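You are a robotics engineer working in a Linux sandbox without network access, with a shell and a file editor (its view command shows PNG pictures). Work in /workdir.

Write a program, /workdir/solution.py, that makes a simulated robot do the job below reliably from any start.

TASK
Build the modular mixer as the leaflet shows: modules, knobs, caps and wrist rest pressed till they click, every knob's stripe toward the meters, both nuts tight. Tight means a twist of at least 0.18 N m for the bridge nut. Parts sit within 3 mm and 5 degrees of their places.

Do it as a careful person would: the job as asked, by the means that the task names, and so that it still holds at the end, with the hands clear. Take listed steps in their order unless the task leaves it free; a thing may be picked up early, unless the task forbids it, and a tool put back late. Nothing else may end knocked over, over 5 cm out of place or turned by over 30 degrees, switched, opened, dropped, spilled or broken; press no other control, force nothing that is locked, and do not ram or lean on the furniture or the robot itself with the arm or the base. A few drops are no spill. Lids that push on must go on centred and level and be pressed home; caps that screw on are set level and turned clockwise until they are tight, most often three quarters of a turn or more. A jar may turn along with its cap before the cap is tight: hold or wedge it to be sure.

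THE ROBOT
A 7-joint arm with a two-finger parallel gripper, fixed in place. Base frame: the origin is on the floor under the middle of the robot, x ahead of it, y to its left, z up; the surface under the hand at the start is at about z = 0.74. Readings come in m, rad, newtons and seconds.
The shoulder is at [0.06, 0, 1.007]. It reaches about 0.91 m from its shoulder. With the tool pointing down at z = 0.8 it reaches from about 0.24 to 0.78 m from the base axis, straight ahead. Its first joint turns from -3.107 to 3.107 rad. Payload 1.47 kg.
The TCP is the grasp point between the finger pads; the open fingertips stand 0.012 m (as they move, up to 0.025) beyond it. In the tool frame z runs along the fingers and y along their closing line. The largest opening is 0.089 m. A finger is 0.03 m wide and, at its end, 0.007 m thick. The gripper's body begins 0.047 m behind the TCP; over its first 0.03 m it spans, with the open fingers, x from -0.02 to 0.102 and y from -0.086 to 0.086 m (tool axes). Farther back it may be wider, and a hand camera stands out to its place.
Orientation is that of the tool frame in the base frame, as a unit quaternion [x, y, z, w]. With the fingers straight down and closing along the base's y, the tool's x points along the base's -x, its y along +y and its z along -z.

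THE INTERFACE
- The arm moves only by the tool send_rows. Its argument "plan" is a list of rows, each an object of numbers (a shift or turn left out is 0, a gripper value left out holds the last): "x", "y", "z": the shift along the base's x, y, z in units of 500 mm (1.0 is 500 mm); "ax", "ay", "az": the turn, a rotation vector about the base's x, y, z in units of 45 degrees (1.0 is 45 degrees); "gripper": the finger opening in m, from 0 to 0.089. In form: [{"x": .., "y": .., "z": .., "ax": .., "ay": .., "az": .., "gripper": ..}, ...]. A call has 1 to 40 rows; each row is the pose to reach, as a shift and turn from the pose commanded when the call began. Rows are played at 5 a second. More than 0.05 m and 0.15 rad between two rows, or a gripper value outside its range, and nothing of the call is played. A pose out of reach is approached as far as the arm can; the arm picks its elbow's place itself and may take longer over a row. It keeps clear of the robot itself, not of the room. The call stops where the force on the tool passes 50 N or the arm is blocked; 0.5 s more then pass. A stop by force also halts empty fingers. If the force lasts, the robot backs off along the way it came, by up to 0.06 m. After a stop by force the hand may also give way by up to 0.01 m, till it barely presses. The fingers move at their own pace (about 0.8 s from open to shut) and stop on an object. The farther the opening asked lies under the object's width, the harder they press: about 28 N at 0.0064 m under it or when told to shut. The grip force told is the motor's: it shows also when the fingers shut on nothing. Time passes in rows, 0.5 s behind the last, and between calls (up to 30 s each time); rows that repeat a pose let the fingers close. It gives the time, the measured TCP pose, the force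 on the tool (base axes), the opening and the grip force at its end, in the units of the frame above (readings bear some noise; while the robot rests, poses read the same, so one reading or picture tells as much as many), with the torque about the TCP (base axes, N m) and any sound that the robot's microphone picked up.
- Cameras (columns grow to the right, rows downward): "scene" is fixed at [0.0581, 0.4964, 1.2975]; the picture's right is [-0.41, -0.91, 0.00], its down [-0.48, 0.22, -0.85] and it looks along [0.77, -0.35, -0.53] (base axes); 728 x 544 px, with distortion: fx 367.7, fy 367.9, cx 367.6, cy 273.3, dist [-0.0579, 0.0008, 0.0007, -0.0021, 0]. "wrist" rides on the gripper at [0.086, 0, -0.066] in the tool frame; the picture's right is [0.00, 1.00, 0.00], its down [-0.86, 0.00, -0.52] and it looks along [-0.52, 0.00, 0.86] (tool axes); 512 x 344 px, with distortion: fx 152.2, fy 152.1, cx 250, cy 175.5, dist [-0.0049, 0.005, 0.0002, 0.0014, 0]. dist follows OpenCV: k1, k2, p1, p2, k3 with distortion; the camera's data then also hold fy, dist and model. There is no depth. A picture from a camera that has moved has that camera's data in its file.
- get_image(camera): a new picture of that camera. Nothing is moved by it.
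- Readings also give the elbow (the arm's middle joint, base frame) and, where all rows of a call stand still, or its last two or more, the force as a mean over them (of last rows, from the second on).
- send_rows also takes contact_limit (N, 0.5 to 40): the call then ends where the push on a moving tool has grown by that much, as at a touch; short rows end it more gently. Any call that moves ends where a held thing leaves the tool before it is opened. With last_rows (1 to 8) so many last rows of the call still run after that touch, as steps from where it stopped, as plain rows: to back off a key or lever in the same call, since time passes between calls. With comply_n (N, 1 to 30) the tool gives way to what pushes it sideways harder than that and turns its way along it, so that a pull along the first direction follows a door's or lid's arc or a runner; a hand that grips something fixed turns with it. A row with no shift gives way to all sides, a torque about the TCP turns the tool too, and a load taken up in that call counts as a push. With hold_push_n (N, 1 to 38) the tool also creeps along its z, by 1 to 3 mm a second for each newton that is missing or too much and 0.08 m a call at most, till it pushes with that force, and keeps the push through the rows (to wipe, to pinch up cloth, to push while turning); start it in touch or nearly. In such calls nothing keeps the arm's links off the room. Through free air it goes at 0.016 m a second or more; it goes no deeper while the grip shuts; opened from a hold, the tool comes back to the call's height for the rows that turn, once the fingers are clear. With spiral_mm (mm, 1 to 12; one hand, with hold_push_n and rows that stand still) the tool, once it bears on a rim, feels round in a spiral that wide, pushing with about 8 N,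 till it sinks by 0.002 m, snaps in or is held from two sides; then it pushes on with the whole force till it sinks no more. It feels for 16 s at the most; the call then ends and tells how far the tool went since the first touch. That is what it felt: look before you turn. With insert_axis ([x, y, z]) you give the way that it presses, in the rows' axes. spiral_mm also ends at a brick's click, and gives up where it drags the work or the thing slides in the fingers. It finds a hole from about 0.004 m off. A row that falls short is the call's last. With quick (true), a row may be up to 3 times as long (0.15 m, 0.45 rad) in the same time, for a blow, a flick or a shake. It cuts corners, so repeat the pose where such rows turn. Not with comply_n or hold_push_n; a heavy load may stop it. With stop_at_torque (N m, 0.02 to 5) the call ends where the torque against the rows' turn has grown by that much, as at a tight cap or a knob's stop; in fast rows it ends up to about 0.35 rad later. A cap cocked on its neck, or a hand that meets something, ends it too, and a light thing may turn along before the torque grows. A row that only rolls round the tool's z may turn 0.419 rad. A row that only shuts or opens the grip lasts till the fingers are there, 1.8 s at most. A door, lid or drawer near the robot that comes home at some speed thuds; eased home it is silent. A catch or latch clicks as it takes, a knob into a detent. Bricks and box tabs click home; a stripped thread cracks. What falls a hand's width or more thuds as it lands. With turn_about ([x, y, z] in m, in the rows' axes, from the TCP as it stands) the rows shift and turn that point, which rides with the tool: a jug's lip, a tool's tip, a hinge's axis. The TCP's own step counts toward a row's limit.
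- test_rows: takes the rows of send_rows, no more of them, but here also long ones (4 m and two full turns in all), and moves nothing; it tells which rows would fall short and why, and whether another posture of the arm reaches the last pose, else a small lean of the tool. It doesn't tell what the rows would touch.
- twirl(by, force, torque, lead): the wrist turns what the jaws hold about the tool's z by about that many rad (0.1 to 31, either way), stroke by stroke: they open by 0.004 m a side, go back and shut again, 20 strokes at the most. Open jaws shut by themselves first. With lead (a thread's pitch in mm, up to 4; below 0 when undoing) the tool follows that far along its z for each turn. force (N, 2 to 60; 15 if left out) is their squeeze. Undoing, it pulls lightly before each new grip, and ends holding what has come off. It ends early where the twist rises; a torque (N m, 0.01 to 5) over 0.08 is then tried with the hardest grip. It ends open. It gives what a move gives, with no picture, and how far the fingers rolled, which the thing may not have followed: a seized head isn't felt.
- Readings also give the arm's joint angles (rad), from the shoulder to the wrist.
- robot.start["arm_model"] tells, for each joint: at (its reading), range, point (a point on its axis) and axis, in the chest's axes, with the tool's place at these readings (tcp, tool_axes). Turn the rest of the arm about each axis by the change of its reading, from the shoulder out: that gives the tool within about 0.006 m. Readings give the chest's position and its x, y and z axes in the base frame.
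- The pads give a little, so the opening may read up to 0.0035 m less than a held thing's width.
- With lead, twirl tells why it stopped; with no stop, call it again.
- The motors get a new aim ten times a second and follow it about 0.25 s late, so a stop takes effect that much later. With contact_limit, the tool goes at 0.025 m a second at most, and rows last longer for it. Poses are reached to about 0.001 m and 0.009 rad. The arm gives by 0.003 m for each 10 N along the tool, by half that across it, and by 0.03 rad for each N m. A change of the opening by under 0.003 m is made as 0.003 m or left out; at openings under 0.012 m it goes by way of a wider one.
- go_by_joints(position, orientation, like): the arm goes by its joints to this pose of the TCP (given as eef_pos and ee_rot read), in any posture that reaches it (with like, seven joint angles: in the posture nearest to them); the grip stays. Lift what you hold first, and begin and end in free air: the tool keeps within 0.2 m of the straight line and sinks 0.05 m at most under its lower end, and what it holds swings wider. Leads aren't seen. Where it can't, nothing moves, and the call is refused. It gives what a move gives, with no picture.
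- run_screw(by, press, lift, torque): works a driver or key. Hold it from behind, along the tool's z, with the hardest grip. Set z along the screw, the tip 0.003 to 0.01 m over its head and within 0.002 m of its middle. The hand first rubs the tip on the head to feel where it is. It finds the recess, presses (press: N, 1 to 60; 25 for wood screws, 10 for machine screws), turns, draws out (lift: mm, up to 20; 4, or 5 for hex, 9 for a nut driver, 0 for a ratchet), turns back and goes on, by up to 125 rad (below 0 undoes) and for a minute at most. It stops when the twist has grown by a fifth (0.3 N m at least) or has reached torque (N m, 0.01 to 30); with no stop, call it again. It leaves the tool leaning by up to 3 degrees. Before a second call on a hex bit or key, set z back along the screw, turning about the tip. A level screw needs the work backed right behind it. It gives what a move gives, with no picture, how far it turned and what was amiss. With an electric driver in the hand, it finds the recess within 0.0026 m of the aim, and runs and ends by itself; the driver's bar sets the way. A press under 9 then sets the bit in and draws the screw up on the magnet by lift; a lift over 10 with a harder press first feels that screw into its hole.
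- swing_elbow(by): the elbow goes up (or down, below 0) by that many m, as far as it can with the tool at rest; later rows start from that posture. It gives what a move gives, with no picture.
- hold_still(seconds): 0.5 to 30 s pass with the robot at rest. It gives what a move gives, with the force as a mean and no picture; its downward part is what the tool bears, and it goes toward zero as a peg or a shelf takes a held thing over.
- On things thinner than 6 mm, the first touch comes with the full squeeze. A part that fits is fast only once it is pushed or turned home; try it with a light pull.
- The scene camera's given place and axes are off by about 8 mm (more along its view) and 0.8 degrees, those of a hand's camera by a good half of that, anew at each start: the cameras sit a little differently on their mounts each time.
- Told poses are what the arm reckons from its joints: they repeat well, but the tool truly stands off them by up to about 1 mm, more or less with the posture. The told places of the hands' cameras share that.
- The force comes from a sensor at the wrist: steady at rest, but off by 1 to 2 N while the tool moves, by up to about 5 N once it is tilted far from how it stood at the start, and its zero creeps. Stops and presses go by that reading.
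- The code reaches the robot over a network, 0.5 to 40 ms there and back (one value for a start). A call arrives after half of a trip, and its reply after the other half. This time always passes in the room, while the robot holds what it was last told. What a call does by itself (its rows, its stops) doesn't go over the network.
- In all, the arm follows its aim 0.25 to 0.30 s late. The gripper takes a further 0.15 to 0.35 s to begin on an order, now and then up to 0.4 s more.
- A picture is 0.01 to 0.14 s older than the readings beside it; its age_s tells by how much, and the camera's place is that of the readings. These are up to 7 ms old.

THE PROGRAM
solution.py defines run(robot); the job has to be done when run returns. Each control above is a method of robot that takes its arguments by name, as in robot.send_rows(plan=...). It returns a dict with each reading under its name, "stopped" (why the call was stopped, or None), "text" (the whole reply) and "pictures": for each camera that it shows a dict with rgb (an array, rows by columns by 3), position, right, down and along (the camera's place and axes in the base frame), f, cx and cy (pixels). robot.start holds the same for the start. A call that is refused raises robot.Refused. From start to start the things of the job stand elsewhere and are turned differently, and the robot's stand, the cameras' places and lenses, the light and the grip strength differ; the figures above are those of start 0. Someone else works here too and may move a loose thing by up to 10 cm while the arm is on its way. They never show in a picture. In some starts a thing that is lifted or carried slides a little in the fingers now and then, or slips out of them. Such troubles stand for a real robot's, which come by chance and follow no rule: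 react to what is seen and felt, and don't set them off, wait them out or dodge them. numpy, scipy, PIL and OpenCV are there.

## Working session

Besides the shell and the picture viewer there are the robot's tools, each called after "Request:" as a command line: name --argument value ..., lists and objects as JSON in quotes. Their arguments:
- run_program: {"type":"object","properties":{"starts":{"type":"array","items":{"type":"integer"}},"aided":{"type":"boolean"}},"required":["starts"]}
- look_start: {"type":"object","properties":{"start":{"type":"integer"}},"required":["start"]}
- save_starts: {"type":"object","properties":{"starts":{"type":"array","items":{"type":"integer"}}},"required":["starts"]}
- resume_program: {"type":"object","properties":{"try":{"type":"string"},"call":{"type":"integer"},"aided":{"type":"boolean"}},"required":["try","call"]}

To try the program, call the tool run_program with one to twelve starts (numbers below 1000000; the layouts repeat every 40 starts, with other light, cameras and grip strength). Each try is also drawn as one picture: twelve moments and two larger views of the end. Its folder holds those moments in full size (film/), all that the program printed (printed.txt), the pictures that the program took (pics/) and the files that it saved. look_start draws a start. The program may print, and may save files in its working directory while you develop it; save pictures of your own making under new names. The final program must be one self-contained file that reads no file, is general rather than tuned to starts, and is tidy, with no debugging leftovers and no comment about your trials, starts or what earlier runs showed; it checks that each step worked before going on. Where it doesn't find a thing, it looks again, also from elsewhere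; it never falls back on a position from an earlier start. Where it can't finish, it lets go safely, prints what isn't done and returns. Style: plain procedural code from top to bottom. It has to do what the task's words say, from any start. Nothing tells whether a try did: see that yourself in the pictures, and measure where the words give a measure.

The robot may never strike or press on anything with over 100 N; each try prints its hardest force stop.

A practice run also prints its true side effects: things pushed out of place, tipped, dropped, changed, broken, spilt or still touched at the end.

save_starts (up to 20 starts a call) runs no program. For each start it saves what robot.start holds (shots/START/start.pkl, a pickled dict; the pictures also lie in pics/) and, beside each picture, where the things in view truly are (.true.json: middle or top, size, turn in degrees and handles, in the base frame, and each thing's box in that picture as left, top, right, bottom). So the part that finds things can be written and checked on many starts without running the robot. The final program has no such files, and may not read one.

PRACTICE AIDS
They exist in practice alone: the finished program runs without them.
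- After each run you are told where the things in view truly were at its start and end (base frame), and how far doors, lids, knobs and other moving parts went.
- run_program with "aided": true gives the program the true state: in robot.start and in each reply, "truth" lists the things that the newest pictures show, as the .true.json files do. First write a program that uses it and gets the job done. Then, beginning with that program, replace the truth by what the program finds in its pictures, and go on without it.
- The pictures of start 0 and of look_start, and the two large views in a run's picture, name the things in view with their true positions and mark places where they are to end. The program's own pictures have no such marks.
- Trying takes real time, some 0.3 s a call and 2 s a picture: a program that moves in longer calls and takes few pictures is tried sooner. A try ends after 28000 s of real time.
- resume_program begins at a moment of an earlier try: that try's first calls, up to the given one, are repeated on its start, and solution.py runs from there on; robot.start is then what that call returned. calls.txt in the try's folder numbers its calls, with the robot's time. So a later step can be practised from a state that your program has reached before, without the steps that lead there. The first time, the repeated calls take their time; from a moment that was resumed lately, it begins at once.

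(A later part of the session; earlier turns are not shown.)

View /workdir/v/m8.png

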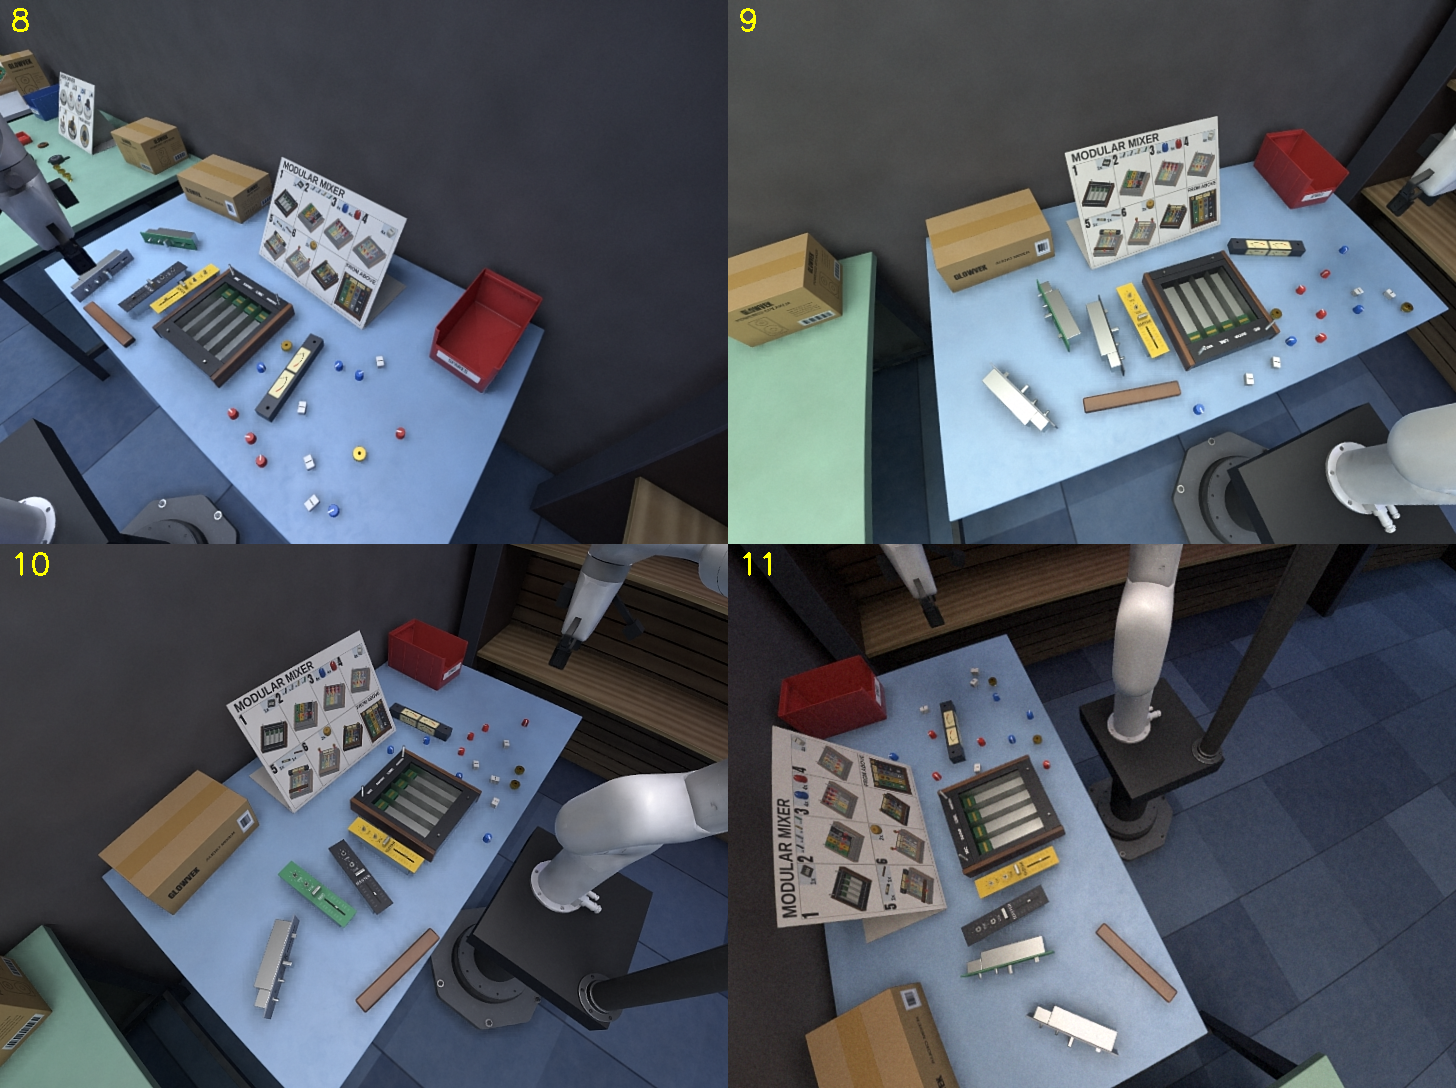

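```bash
cd /workdir; mkdir -p dev; cat > dev/lib0.py <<'EOF'
import numpy as np, cv2, pickle
from scipy.spatial.transform import Rotation as Rot
S={}
def begin(robot):
    S['robot']=robot; S['r']=robot.start
    S['p']=np.array(robot.start['eef_pos'],float); S['R']=Rot.from_quat(robot.start['ee_rot']).as_matrix()
def pose():
    r=S['r']; return np.array(r['eef_pos'],float), Rot.from_quat(r['ee_rot']).as_matrix()
def down(yaw, pitch=0.0):
    # tool x at base heading yaw (deg); pitch leans the tool z toward tool x
    a=np.radians(yaw); x=np.array([np.cos(a),np.sin(a),0]); z=np.array([0,0,-1.]); y=np.cross(z,x)
    return np.column_stack([x,y,z])@Rot.from_euler('y',pitch,degrees=True).as_matrix()
def move(p,R=None,g=None,step=0.045,astep=0.14,hold=1,**kw):
    robot=S['robot']
    if R is None: R=S['R']
    p=np.array(p,float)
    while True:
        d=p-S['p']; w=Rot.from_matrix(R@S['R'].T).as_rotvec()
        n=max(1,int(np.ceil(max(np.linalg.norm(d)/step,np.linalg.norm(w)/astep))))
        m=min(n,40-hold)
        rows=[]
        for i in list(range(1,m+1))+[m]*hold:
            t=i/n
            row=dict(zip(['x','y','z','ax','ay','az'],map(float,np.r_[d*t/0.5,w*t/(np.pi/4)])))
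            if g is not None: row['gripper']=float(g)
            rows.append(row)
        r=robot.send_rows(plan=rows,**kw); S['r']=r
        if r['stopped']:
            S['p'],S['R']=pose(); print('stopped',r['stopped']); return r
        S['p']=S['p']+d*m/n; S['R']=Rot.from_rotvec(w*m/n).as_matrix()@S['R']
        if m==n: return r
def cam_at(c,R):
    return np.array(c)-R@np.array([0.086,0,-0.066])
def shot(name,cam='wrist'):
    r=S['robot'].get_image(camera=cam)
    pic=r['pictures'][cam]
    pickle.dump({k:v for k,v in r.items()},open(name+'.pkl','wb'))
    cv2.imwrite(name+'.png',pic['rgb'][...,::-1])
    return r
EOF
cat dev/lib0.py > solution.py; cat >> solution.py <<'EOF'
def run(robot):
    begin(robot)
    print(robot.start.keys()); print(robot.start.get('truth'))
    r=move([0.45,0,1.05],down(180)); print(r['text']); print(r.keys(), r['pictures'].keys())
    r=shot('a0','scene'); print(r['text']); print(r.keys())
    R=down(180,-35)
    for i,(x,y,z) in enumerate([(0.5,0,1.0),(0.58,0.1,0.98),(0.58,0,0.98),(0.58,-0.1,0.98)]):
        r=move(cam_at([x,y,z],R),R); print(r['text']); shot(f'b{i}')
    R=down(180,31)
    for i,(x,y,z) in enumerate([(0.478,0,1.0),(0.478,0,0.93),(0.52,0.26,0.97),(0.52,0.42,0.95),(0.5,-0.25,0.97)]):
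        r=move(cam_at([x,y,z],R),R); print(r['text']); shot(f'c{i}')
EOF
python3 -c "
import cv2
im=cv2.imread('shots/6/pics/000_scene.png'); cv2.imwrite('v/t.png',cv2.resize(im,None,fx=2,fy=2,interpolation=cv2.INTER_CUBIC))"
```

```text
(no output)
```

View /workdir/v/t.png

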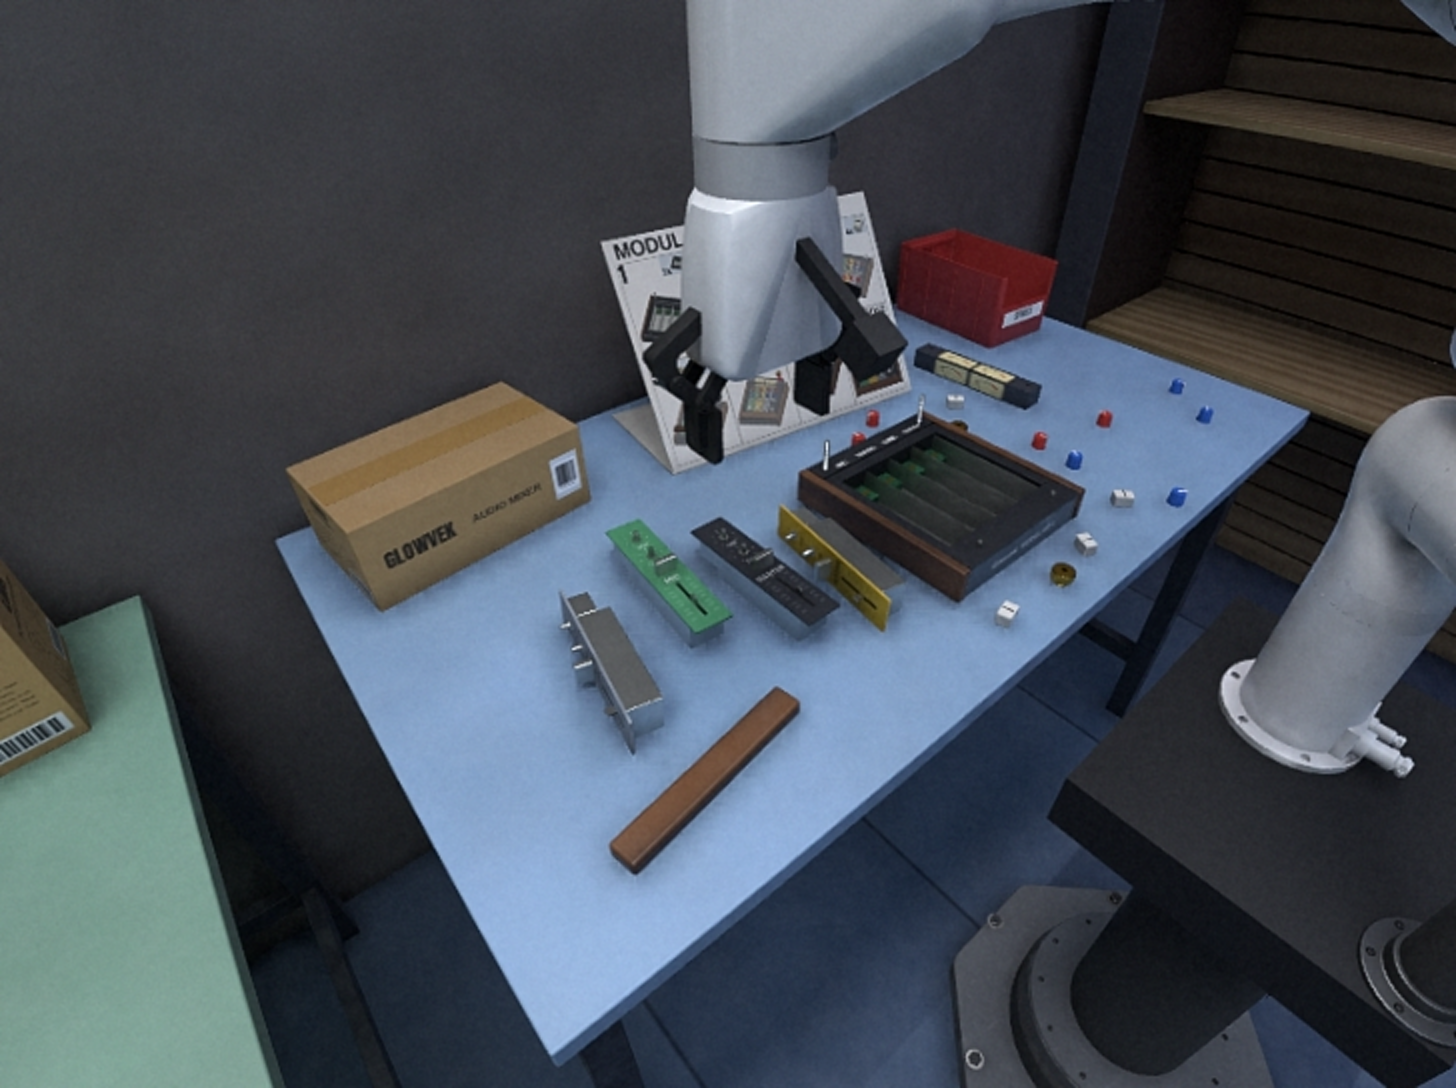

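Request:
run_program --starts '[6]' --aided true

```text
start 6: the program ran to its end; ended at 20 s after 20 calls; force stops 0; side effects: none; picture: runs/004_start6/film.png
truly, at the start (base frame, m): mixer frame middle [0.478, 0.0, 0.783], turned -90.0 degrees; meter bridge middle [0.653, -0.315, 0.755], turned -177.0 degrees; microphone module middle [0.565, 0.341, 0.768], turned -95.0 degrees; guitar module middle [0.472, 0.183, 0.761], turned -98.0 degrees; line module middle [0.511, 0.452, 0.761], turned -101.0 degrees; master module middle [0.505, 0.26, 0.768], turned -90.0 degrees; push-on knob middle [0.479, -0.229, 0.749], turned 91.0 degrees; push-on knob middle [0.451, -0.356, 0.749], turned -68.0 degrees; push-on knob middle [0.67, -0.097, 0.749], turned -10.0 degrees; push-on knob middle [0.641, -0.035, 0.749], turned -89.0 degrees; push-on knob middle [0.359, -0.486, 0.749], turned -151.0 degrees; push-on knob middle [0.29, -0.245, 0.749], turned 137.0 degrees; push-on knob middle [0.429, -0.542, 0.749], turned 90.0 degrees; push-on knob middle [0.42, -0.221, 0.749], turned -121.0 degrees; fader cap middle [0.625, -0.23, 0.748], turned -44.0 degrees; fader cap middle [0.334, -0.189, 0.748], turned -47.0 degrees
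truly, at the end (base frame, m): mixer frame middle [0.478, 0.0, 0.783], turned -90.0 degrees; meter bridge middle [0.653, -0.315, 0.755], turned -177.0 degrees; microphone module middle [0.565, 0.341, 0.768], turned -95.0 degrees; guitar module middle [0.472, 0.183, 0.761], turned -98.0 degrees; line module middle [0.511, 0.452, 0.761], turned -101.0 degrees; master module middle [0.505, 0.26, 0.768], turned -90.0 degrees; push-on knob middle [0.479, -0.229, 0.749], turned 91.0 degrees; push-on knob middle [0.451, -0.356, 0.749], turned -68.0 degrees; push-on knob middle [0.67, -0.097, 0.749], turned -10.0 degrees; push-on knob middle [0.641, -0.035, 0.749], turned -89.0 degrees; push-on knob middle [0.359, -0.486, 0.749], turned -151.0 degrees; push-on knob middle [0.29, -0.245, 0.749], turned 137.0 degrees; push-on knob middle [0.429, -0.542, 0.749], turned 90.0 degrees; push-on knob middle [0.42, -0.221, 0.749], turned -121.0 degrees; fader cap middle [0.625, -0.23, 0.748], turned -44.0 degrees; fader cap middle [0.334, -0.189, 0.748], turned -47.0 degrees
0.0, 1.0071]
chest axes: [[1.0, -0.0001, 0.0], [0.0001, 1.0, 0.0], [0.0, 0.0, 1.0]]
time_s: 11.5
eef_pos: [0.5179, 0.0005, 0.8998]
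ee_rot: [-0.002, 0.964, 0.0, -0.266]
wrist_force: [0.2, 0.0, -0.1]
ft_torque: [-0.01, 0.03, 0.01]
width: 0.0888
finger_force: 0.1
joint angles: [-0.661, 0.649, 0.874, 1.573, -0.363, 1.684, -2.847]
elbow: [0.2459, -0.0931, 1.22]
joints allow a turn about the tool's z of: [6.283, -0.698]
chest position: [0.0, 0.0, 1.0071]
chest axes: [[1.0, 0.0, 0.0], [0.0, 1.0, 0.0], [0.0, 0.0, 1.0]]
time_s: 12.6
eef_pos: [0.5172, 0.0, 0.8292]
ee_rot: [-0.002, 0.964, 0.0, -0.266]
wrist_force: [-0.1, 0.0, -0.4]
ft_torque: [-0.02, 0.02, 0.0]
width: 0.0888
finger_force: 0.2
joint angles: [-0.642, 0.738, 0.822, 1.649, -0.422, 1.539, -2.822]
elbow: [0.2618, -0.103, 1.1998]
joints allow a turn about the tool's z of: [6.283, -0.698]
chest position: [0.0, 0.0, 1.0071]
chest axes: [[1.0, 0.0, 0.0], [0.0, 1.0, 0.0], [0.0, 0.0, 1.0]]
time_s: 14.8
eef_pos: [0.5591, 0.2599, 0.8692]
ee_rot: [-0.002, 0.964, 0.0, -0.266]
wrist_force: [0.1, -0.1, 0.2]
ft_torque: [-0.01, -0.01, 0.01]
width: 0.0888
finger_force: 0.0
joint angles: [0.0, 1.03, 0.805, 0.988, -0.356, 1.784, -2.482]
elbow: [0.33, 0.0381, 1.126]
joints allow a turn about the tool's z of: [5.934, -0.698]
chest position: [0.0, 0.0, 1.0071]
chest axes: [[1.0, 0.0001, 0.0], [-0.0001, 1.0, 0.0], [0.0, 0.0, 1.0]]
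time_s: 16.0
eef_pos: [0.559, 0.3352, 0.8607]
ee_rot: [-0.002, 0.964, 0.003, -0.265]
wrist_force: [0.3, -0.3, 0.0]
ft_torque: [0.03, 0.03, -0.02]
width: 0.0888
finger_force: 0.1
joint angles: [0.372, 1.316, 0.714, 0.33, -0.363, 2.009, -2.485]
elbow: [0.321, 0.1388, 1.043]
out of reach, approached as far as the arm can: row 2 (row 2: the arm is stretched; short by 0.005 m and 0.0 rad)
joints allow a turn about the tool's z of: [5.76, -0.524]
chest position: [0.0, 0.0, 1.0071]
chest axes: [[1.0, 0.0, 0.0], [0.0, 1.0, 0.0], [0.0, 0.0, 1.0]]
time_s: 20.1
eef_pos: [0.5391, -0.2642, 0.8783]
ee_rot: [0.0, 0.964, 0.001, -0.266]
wrist_force: [0.2, 0.0, 0.0]
ft_torque: [-0.01, 0.04, 0.0]
width: 0.0888
finger_force: 0.0
joint angles: [-0.983, 1.473, 1.799, 1.037, -1.559, 2.353, -3.06]
elbow: [0.2641, -0.2131, 1.0479]
out of reach, approached as far as the arm can: row 14 (row 14: joint 7 at its end (1 is at the shoulder); short by 0.026 m and 0.0 rad)
joints allow a turn about the tool's z of: [6.109, 0.0]
chest position: [0.0, 0.0, 1.0071]
chest axes: [[1.0, -0.0001, 0.0], [0.0001, 1.0, 0.0], [0.0, 0.0, 1.0]]
```

```bash
cd /workdir; ls runs/004_start6 runs/004_start6/*/; cat runs/004_start6/calls.txt; head -c 6000 runs/004_start6/printed.txt | cut -c1-400; cd runs/004_start6; python3 -c "
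import cv2,numpy as np,glob
f=lambda n: cv2.resize(cv2.imread(glob.glob('**/'+n+'.png',recursive=True)[0]),None,fx=1.5,fy=1.5,interpolation=cv2.INTER_CUBIC)
cv2.imwrite('/workdir/v/t.png',np.vstack([np.hstack([f('b0'),f('b1')]),np.hstack([f('b2'),f('b3')])]))
cv2.imwrite('/workdir/v/t2.png',np.vstack([np.hstack([f('c0'),f('c1')]),np.hstack([f('c2'),f('c4')])]))
"
```

```text
runs/004_start6:
a0.pkl
a0.png
b0.pkl
b0.png
b1.pkl
b1.png
b2.pkl
b2.png
b3.pkl
b3.png
c0.pkl
c0.png
c1.pkl
c1.png
c2.pkl
c2.png
c3.pkl
c3.png
c4.pkl
c4.png
calls.txt
film
film.png
pics
printed.txt
solution.py

runs/004_start6/film/:
00_0s.png
01_0s.png
02_3s.png
03_3s.png
04_9s.png
05_9s.png
06_15s.png
07_15s.png
08_20s.png
09_20s.png
10_20s.png
11_20s.png

runs/004_start6/pics/:
000_scene.json
000_scene.png
000_wrist.json
000_wrist.png
002_scene.json
002_scene.png
004_wrist.json
004_wrist.png
006_wrist.json
006_wrist.png
008_wrist.json
008_wrist.png
011_wrist.json
011_wrist.png
013_wrist.json
013_wrist.png
015_wrist.json
015_wrist.png
018_wrist.json
018_wrist.png
020_wrist.json
020_wrist.png
023_wrist.json
023_wrist.png
1 2.5 s send_rows
2 2.5 s get_image
3 4.3 s send_rows
4 4.3 s get_image
5 5.8 s send_rows
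6 5.8 s get_image
7 7.3 s send_rows
8 7.4 s get_image
9 8.9 s send_rows
10 8.9 s get_image
11 11.5 s send_rows
12 11.5 s get_image
13 12.6 s send_rows
14 12.7 s get_image
15 14.8 s send_rows
16 14.8 s get_image
17 16.0 s send_rows
18 16.0 s get_image
19 20.1 s send_rows
20 20.1 s get_image
dict_keys(['stopped', 'text', 'time_s', 'eef_pos', 'ee_rot', 'wrist_force', 'ft_torque', 'width', 'finger_force', 'joint angles', 'elbow', 'chest position', 'chest axes', 'truth', 'pictures', 'arm_model'])
[{'name': 'mixer frame', 'centre': [0.478, 0.0, 0.783], 'size': [0.236, 0.249, 0.085], 'yaw': -90.0, 'tilt': 0, 'foot_top_z': [0.74, 0.825]}, {'name': 'meter bridge', 'centre': [0.653, -0.315, 0.755], 'size': [0.208, 0.036, 0.03], 'yaw': -177.0, 'tilt': 0, 'foot_top_z': [0.74, 0.77]}, {'name': 'microphone module', 'centre': [0.565, 0.341, 0.768], 'size': [0.043, 0.19, 0.057], 'yaw': -95.0, 'tilt':
time_s: 2.5
eef_pos: [0.4501, -0.0005, 1.05]
ee_rot: [0.0, 1.0, 0.0, 0.0]
wrist_force: [0.0, 0.0, 0.0]
ft_torque: [0.0, 0.0, 0.0]
width: 0.0888
finger_force: 0.0
joint angles: [0.468, -0.332, -0.4, 2.11, -0.131, 1.342, -3.023]
elbow: [0.0251, -0.0409, 1.3]
joints allow a turn about the tool's z of: [6.283, 0.0]
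chest position: [0.0, 0.0, 1.0071]
chest axes: [[1.0, 0.0, 0.0], [0.0, 1.0, 0.0], [0.0, 0.0, 1.0]]
dict_keys(['stopped', 'text', 'time_s', 'eef_pos', 'ee_rot', 'wrist_force', 'ft_torque', 'width', 'finger_force', 'joint angles', 'elbow', "joints allow a turn about the tool's z of", 'chest position', 'chest axes', 'truth', 'pictures']) dict_keys([])
taken
dict_keys(['stopped', 'text', 'taken', 'truth', 'pictures'])
time_s: 4.3
eef_pos: [0.6077, 0.0006, 0.9954]
ee_rot: [0.0, 0.954, 0.001, 0.3]
wrist_force: [-0.1, -0.2, 0.0]
ft_torque: [0.05, 0.0, -0.01]
width: 0.0888
finger_force: 0.1
joint angles: [0.473, -0.099, -0.475, 2.32, -0.12, 0.304, -3.053]
elbow: [0.0861, -0.013, 1.303]
joints allow a turn about the tool's z of: [6.283, 0.0]
chest position: [0.0, 0.0, 1.0071]
chest axes: [[1.0, 0.0, 0.0], [0.0, 1.0, 0.0], [0.0, 0.0, 1.0]]
time_s: 5.8
eef_pos: [0.688, 0.1007, 0.9755]
ee_rot: [-0.001, 0.954, 0.001, 0.301]
wrist_force: [0.0, -0.1, 0.0]
ft_torque: [0.04, 0.01, -0.01]
width: 0.0888
finger_force: 0.2
joint angles: [0.538, 0.234, -0.382, 2.005, -0.066, 0.319, -2.897]
elbow: [0.1689, 0.0419, 1.2809]
joints allow a turn about the tool's z of: [6.283, -0.175]
chest position: [0.0, 0.0, 1.0071]
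chest axes: [[1.0, 0.0, 0.0], [0.0, 1.0, 0.0], [0.0, 0.0, 1.0]]
time_s: 7.3
eef_pos: [0.6886, 0.0001, 0.9754]
ee_rot: [0.0, 0.954, 0.001, 0.301]
wrist_force: [0.1, 0.0, 0.0]
ft_torque: [0.04, 0.03, 0.0]
width: 0.0888
finger_force: 0.2
joint angles: [-0.173, 0.195, 0.175, 2.044, -0.086, 0.297, -3.081]
elbow: [0.1681, -0.0101, 1.284]
joints allow a turn about the tool's z of: [6.283, 0.0]
chest position: [0.0, 0.0, 1.0071]
chest axes: [[1.0, 0.0, 0.0], [0.0, 1.0, 0.0], [0.0, 0.0, 1.0]]
time_s: 8.9
eef_pos: [0.6881, -0.0999, 0.9756]
ee_rot: [0.0, 0.954, 0.001, 0.301]
wrist_force: [0.0, -0.2, 0.0]
ft_torque: [0.05, 0.01, 0.01]
width: 0.0888
finger_force: 0.0
joint angles: [-1.025, 0.34, 0.888, 1.993, -0.365, 0.344, -3.081]
elbow: [0.1621, -0.0892, 1.2721]
joints allow a turn about the tool's z of: [6.283, -0.349]
chest position: [0.0, 0.0, 1.0071]
chest axes: [[1.0, -0.0001, 0.0], [0.0001, 1.0, 0.0], [0.0, 0.0, 1.0]]
time_s: 11.5
eef_pos: [0.5179, 0.0005, 0.8998]
ee_rot: [-0.002, 0.964, 0.0, -0.266]
wrist_force: [0.2, 0.0, -0.1]
ft_torque: [-0.01, 0.03, 0.01]
width: 0.0888
finger_force: 0.1
joint angles: [-0.661, 0.649, 0.874, 1.573, -0.363, 1.684, -2.847]
elbow: [0.2459, -0.0931, 1.22]
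joints allow a turn about the tool's z of: [6.283, -0.698]
chest position: [0.0, 0.0, 1.0071]
chest axes: [[1.0, 0.0, 0.0], [0.0, 1.0, 0.0], [0.0, 0.0, 1.0]]
time_s: 12.6
eef_pos: [0.5172, 0.0, 0.8292]
ee_rot: [-0.002, 0.964, 0.0, -0.266]
wrist_force: [-0.1, 0.0, -0.4]
ft_torque: [-0.02, 0.02, 0.0]
width: 0.0888
finger_force: 0.2
joint angles: [-0.642, 0.738, 0.822, 1.649, -0.422, 1.539, -2.822]
elbow: [0.2618, -0.103, 1.1998]
joints allow a turn about the tool's z of: [6.283, -0.698]
chest position: [0.0, 0.0, 1.0071]
chest axes: [[1.0, 0.0, 0.0], [0.0, 1.0, 0.0], [0.0, 0.0, 1.0]]
time_s: 14.8
eef_pos: [0.5591, 0.2599, 0.8692]
ee_rot: [-0.002, 0.964, 0.0, -0.266]
wrist_force: [0.1, -0.1, 0.2]
ft_torque: [-0.01, -0.01, 0.01]
width: 0.0888
finger_forc
```

View /workdir/v/t.png

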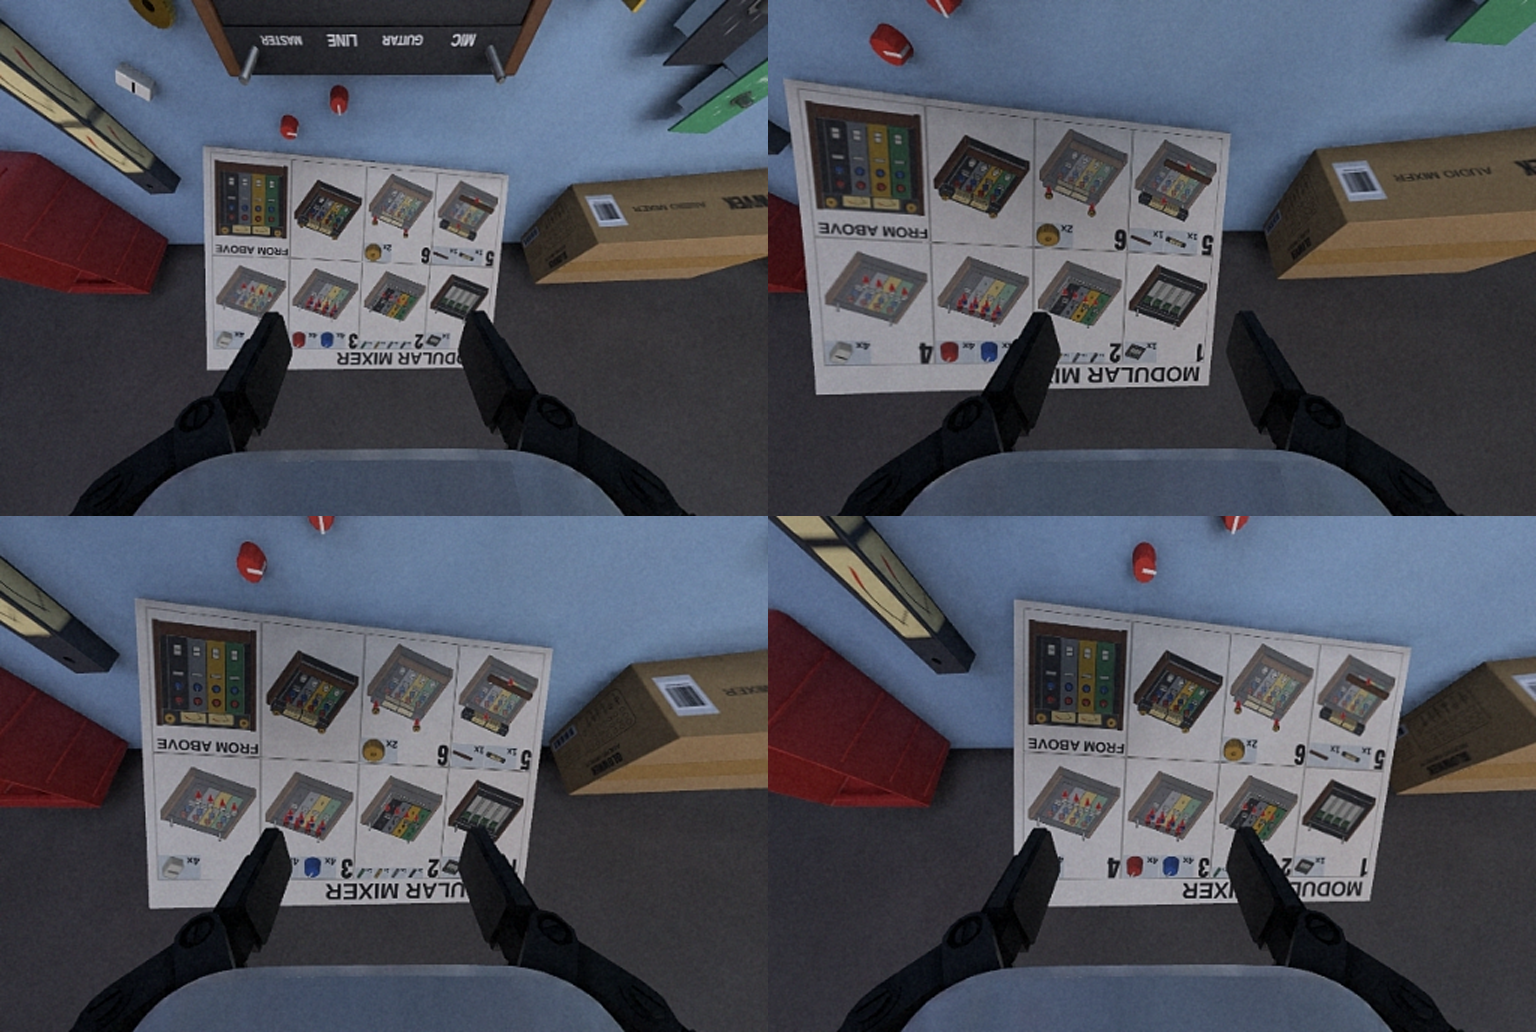

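View /workdir/v/t2.png

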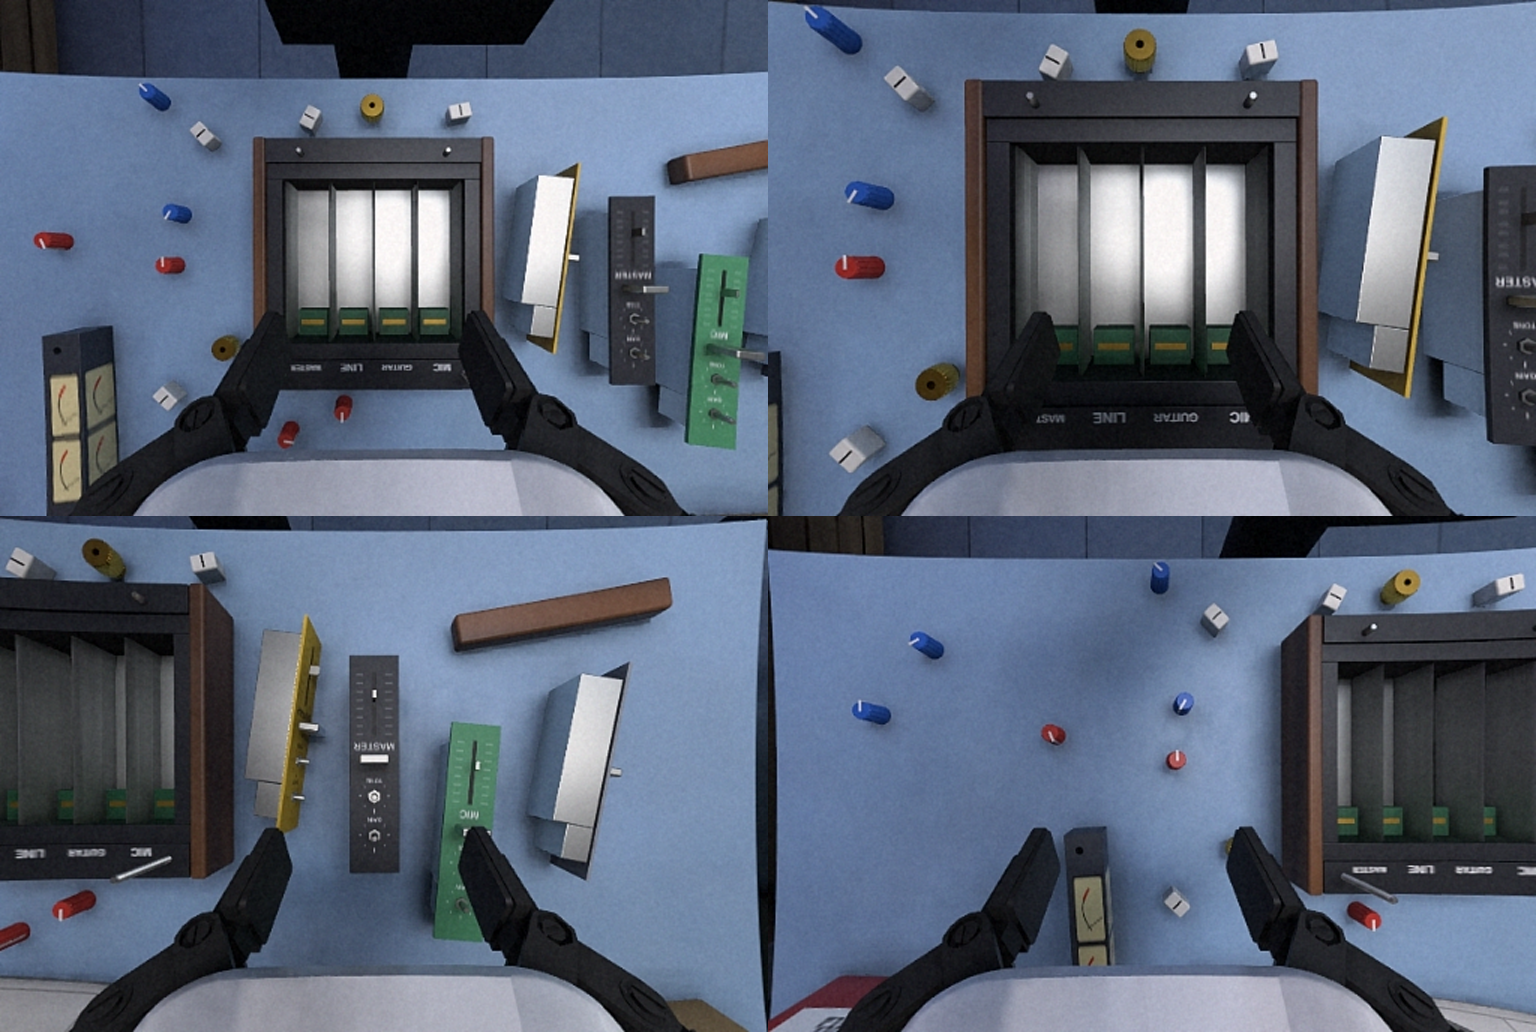

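```bash
cd /workdir; python3 -c "
import cv2,numpy as np,pickle
P=[pickle.load(open(f'runs/004_start6/b{i}.pkl','rb'))['pictures']['wrist'] for i in range(4)]
im=P[1]['rgb'][...,::-1]
src=np.float32([[1210-768,386],[817-768,394],[785-768,80],[1232-768,133]])/1.5
H=cv2.getPerspectiveTransform(src,np.float32([[0,0],[1400,0],[1400,1000],[0,1000]]))
cv2.imwrite('v/t.png',np.clip(cv2.warpPerspective(im,H,(1400,1000),flags=cv2.INTER_CUBIC)*1.5,0,255))
def ray(p,u): 
    d=p['along']+p['right']*(u[0]-p['cx'])/p['f']+p['down']*(u[1]-p['cy'])/p['fy']; return d/np.linalg.norm(d)
s2=np.float32([[530,895-516+10],[148,909-516],[135,599-516],[552,648-516]])/1.5
for a,b in zip(src,s2):
    A=np.zeros((3,3));B=np.zeros(3)
    for p,u in ((P[1],a),(P[2],b)):
        d=ray(p,u);M=np.eye(3)-np.outer(d,d);A+=M;B+=M@p['position']
    print(np.linalg.solve(A,B))
"
```

```text
[0.87810541 0.17811826 1.0040468 ]
[ 0.84756262 -0.23173524  1.00662392]
[ 0.69684666 -0.20684384  0.75666116]
[0.75812209 0.20262835 0.73693075][ WARN:0@0.077] global loadsave.cpp:1063 imwrite_ Unsupported depth image for selected encoder is fallbacked to CV_8U.
```

View /workdir/v/t.png

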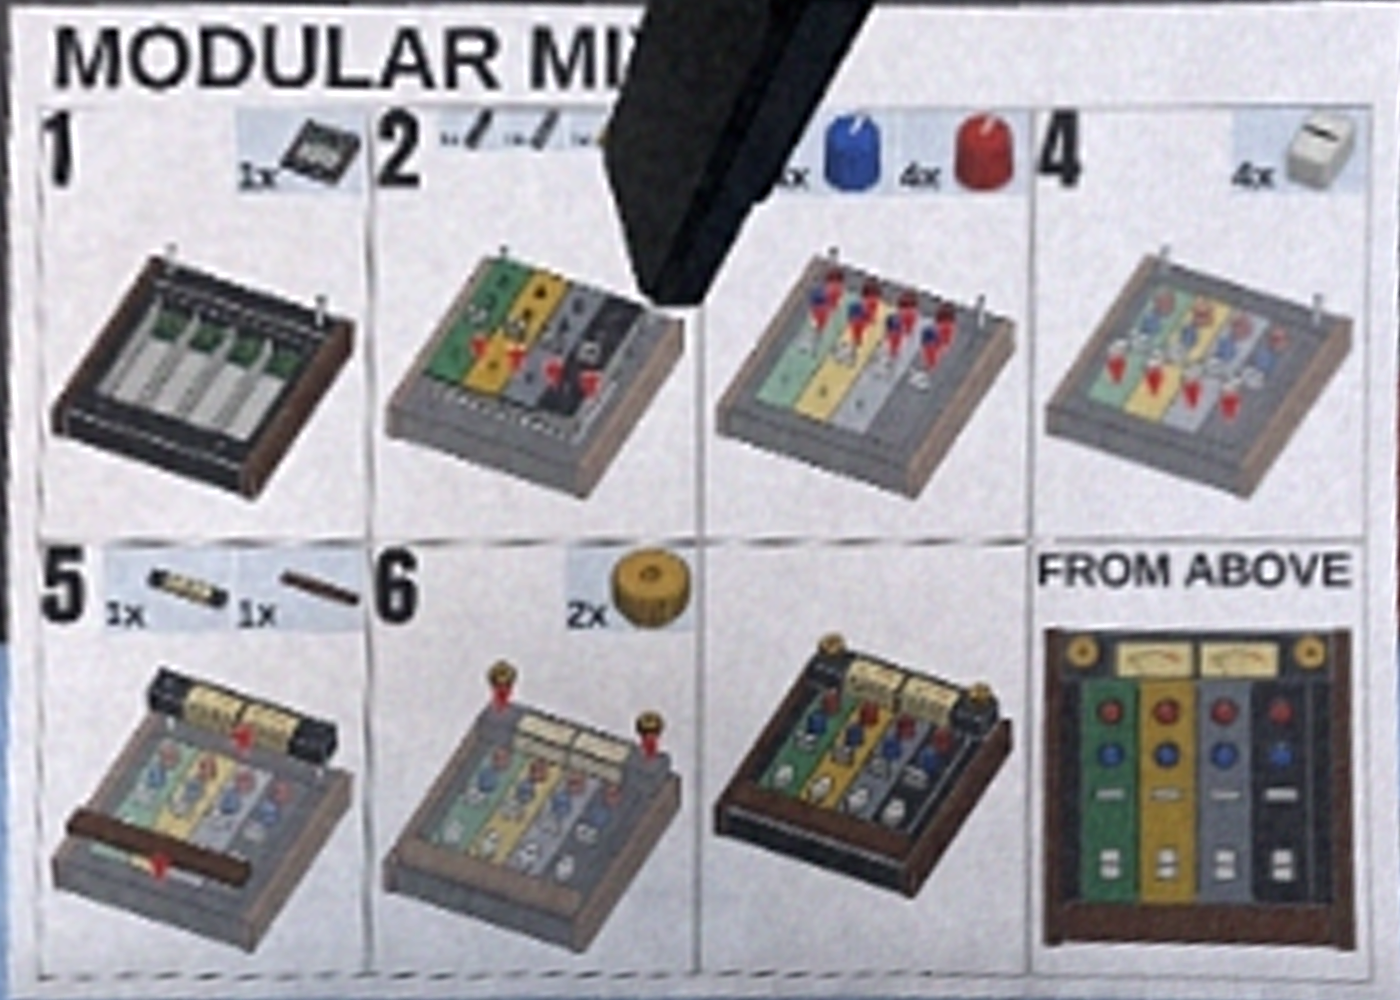

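```bash
cd /workdir; python3 -c "
import json
print(set(tuple(t['foot_top_z']) for s in range(40) for t in json.load(open(f'shots/{s}/pics/000_scene.true.json'))['things']))"
cat dev/lib0.py > solution.py; cat >> solution.py <<'EOF'
def view(name,target,yaw,pitch,dist,off=0):
    R=down(yaw,pitch)
    al=R@Rot.from_euler('y',-31.14-off,degrees=True).as_matrix()[:,2]
    p=cam_at(np.array(target)-al*dist,R)
    cur=S['p'].copy()
    hi=max(0.88,p[2])
    if cur[2]<hi-0.005: move([cur[0],cur[1],hi],hold=0)
    # turn by way of yaw 0
    y0=np.degrees(np.arctan2(S['R'][1,0],S['R'][0,0]))
    if abs(y0-yaw)>170: move([S['p'][0],S['p'][1],hi],down((y0+yaw)/2,pitch),hold=0)
    move([p[0],p[1],hi],R,hold=0)
    r=move(p,R,hold=2)
    if 'out of reach' in r['text']: print(name,'short')
    shot(name)
def run(robot):
    begin(robot)
    move([0.45,0.2,1.0],down(130)); move([0.45,0.1,1.0],down(0))
    k=0
    for yaw,pitch in [(0,31),(60,15),(120,15),(-60,15),(-120,15),(0,0),(0,50)]:
        view(f'f{k}',[0.478,0,0.78],yaw,pitch,0.19); k+=1
    view('fa',[0.39,0,0.78],0,10,0.14)
    view('fb',[0.58,0,0.79],0,10,0.16)
    view('fc',[0.55,0,0.76],150,0,0.16)
    view('fd',[0.42,0,0.76],0,-10,0.16)
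    view('ma',[0.545,0.26,0.78],0,20,0.135)
    view('mb',[0.545,0.26,0.78],100,0,0.135)
    view('mc',[0.47,0.26,0.78],0,20,0.135)
    view('md',[0.511,0.452,0.78],0,31,0.13)
    view('me',[0.511,0.452,0.76],90,-15,0.13)
    view('mf',[0.511,0.452,0.76],-90,-15,0.13)
    view('mg',[0.58,0.452,0.76],0,-15,0.13)
    view('wa',[0.33,0.41,0.75],0,31,0.14)
    view('wb',[0.33,0.41,0.75],0,-15,0.12)
    view('ka',[0.45,-0.225,0.75],0,0,0.11,10)
    view('kb',[0.45,-0.225,0.75],-90,-20,0.11,10)
    view('ca',[0.334,-0.189,0.75],0,0,0.11,10)
    view('cb',[0.334,-0.189,0.75],-90,-20,0.11,10)
    view('ba',[0.62,-0.315,0.77],-20,31,0.15)
    view('bb',[0.62,-0.315,0.76],-90,0,0.14)
    view('bc',[0.62,-0.315,0.76],80,0,0.14)
    move([0.45,-0.1,1.0],down(0))
EOF
```

```text
{(0.738, 0.784), (0.74, 0.797), (0.74, 0.77), (0.74, 0.825), (0.74, 0.756), (0.74, 0.758)}
```

Request:
run_program --starts '[6]'

```text
start 6: the program ran to its end; ended at 150 s after 107 calls; force stops 0; side effects: none; picture: runs/005_start6/film.png
truly, at the start (base frame, m): mixer frame middle [0.478, 0.0, 0.783], turned -90.0 degrees; meter bridge middle [0.653, -0.315, 0.755], turned -177.0 degrees; microphone module middle [0.565, 0.341, 0.768], turned -95.0 degrees; guitar module middle [0.472, 0.183, 0.761], turned -98.0 degrees; line module middle [0.511, 0.452, 0.761], turned -101.0 degrees; master module middle [0.505, 0.26, 0.768], turned -90.0 degrees; push-on knob middle [0.479, -0.229, 0.749], turned 91.0 degrees; push-on knob middle [0.451, -0.356, 0.749], turned -68.0 degrees; push-on knob middle [0.67, -0.097, 0.749], turned -10.0 degrees; push-on knob middle [0.641, -0.035, 0.749], turned -89.0 degrees; push-on knob middle [0.359, -0.486, 0.749], turned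 -151.0 degrees; push-on knob middle [0.29, -0.245, 0.749], turned 137.0 degrees; push-on knob middle [0.429, -0.542, 0.749], turned 90.0 degrees; push-on knob middle [0.42, -0.221, 0.749], turned -121.0 degrees; fader cap middle [0.625, -0.23, 0.748], turned -44.0 degrees; fader cap middle [0.334, -0.189, 0.748], turned -47.0 degrees
truly, at the end (base frame, m): mixer frame middle [0.478, 0.0, 0.783], turned -90.0 degrees; meter bridge middle [0.653, -0.315, 0.755], turned -177.0 degrees; microphone module middle [0.565, 0.341, 0.768], turned -95.0 degrees; guitar module middle [0.472, 0.183, 0.761], turned -98.0 degrees; line module middle [0.511, 0.452, 0.761], turned -101.0 degrees; master module middle [0.505, 0.26, 0.768], turned -90.0 degrees; push-on knob middle [0.478, -0.229, 0.749], turned 91.0 degrees; push-on knob middle [0.451, -0.356, 0.749], turned -68.0 degrees; push-on knob middle [0.67, -0.097, 0.749], turned -10.0 degrees; push-on knob middle [0.641, -0.035, 0.749], turned -89.0 degrees; push-on knob middle [0.359, -0.486, 0.749], turned -151.0 degrees; push-on knob middle [0.289, -0.248, 0.749], turned 136.0 degrees; push-on knob middle [0.429, -0.542, 0.749], turned 90.0 degrees; push-on knob middle [0.42, -0.221, 0.749], turned -121.0 degrees; fader cap middle [0.625, -0.23, 0.748], turned -44.0 degrees; fader cap middle [0.334, -0.189, 0.748], turned -47.0 degrees
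```

```bash
cd /workdir; cat > dev/mont.py <<'EOF'
import cv2,numpy as np,sys
# mont.py out cols scale [crop x0,y0,x1,y1] files...
out=sys.argv[1]; cols=int(sys.argv[2]); sc=float(sys.argv[3]); a=sys.argv[4:]
crop=None
if ',' in a[0]: crop=list(map(int,a[0].split(','))); a=a[1:]
ims=[]
for f in a:
    im=cv2.imread(f)
    if crop: im=im[crop[1]:crop[3],crop[0]:crop[2]]
    im=cv2.resize(im,None,fx=sc,fy=sc,interpolation=cv2.INTER_CUBIC)
    im=(255*(im/255.)**0.75).astype(np.uint8)
    cv2.putText(im,f.split('/')[-1][:-4],(5,15),0,0.5,(0,255,255),1)
    ims.append(im)
h=max(i.shape[0] for i in ims); w=max(i.shape[1] for i in ims)
ims=[cv2.copyMakeBorder(i,0,h-i.shape[0],0,w-i.shape[1],0) for i in ims]
while len(ims)%cols: ims.append(np.zeros_like(ims[0]))
cv2.imwrite(out,np.vstack([np.hstack(ims[i:i+cols]) for i in range(0,len(ims),cols)]))
EOF
cd runs/005_start6; cat printed.txt; python3 ../../dev/mont.py ../../v/t.png 2 2 60,20,450,300 fa.png fb.png fc.png fd.png;  python3 ../../dev/mont.py ../../v/t2.png 2 2.5 100,50,400,270 ma.png mb.png md.png me.png
```

```text
(no output)
```

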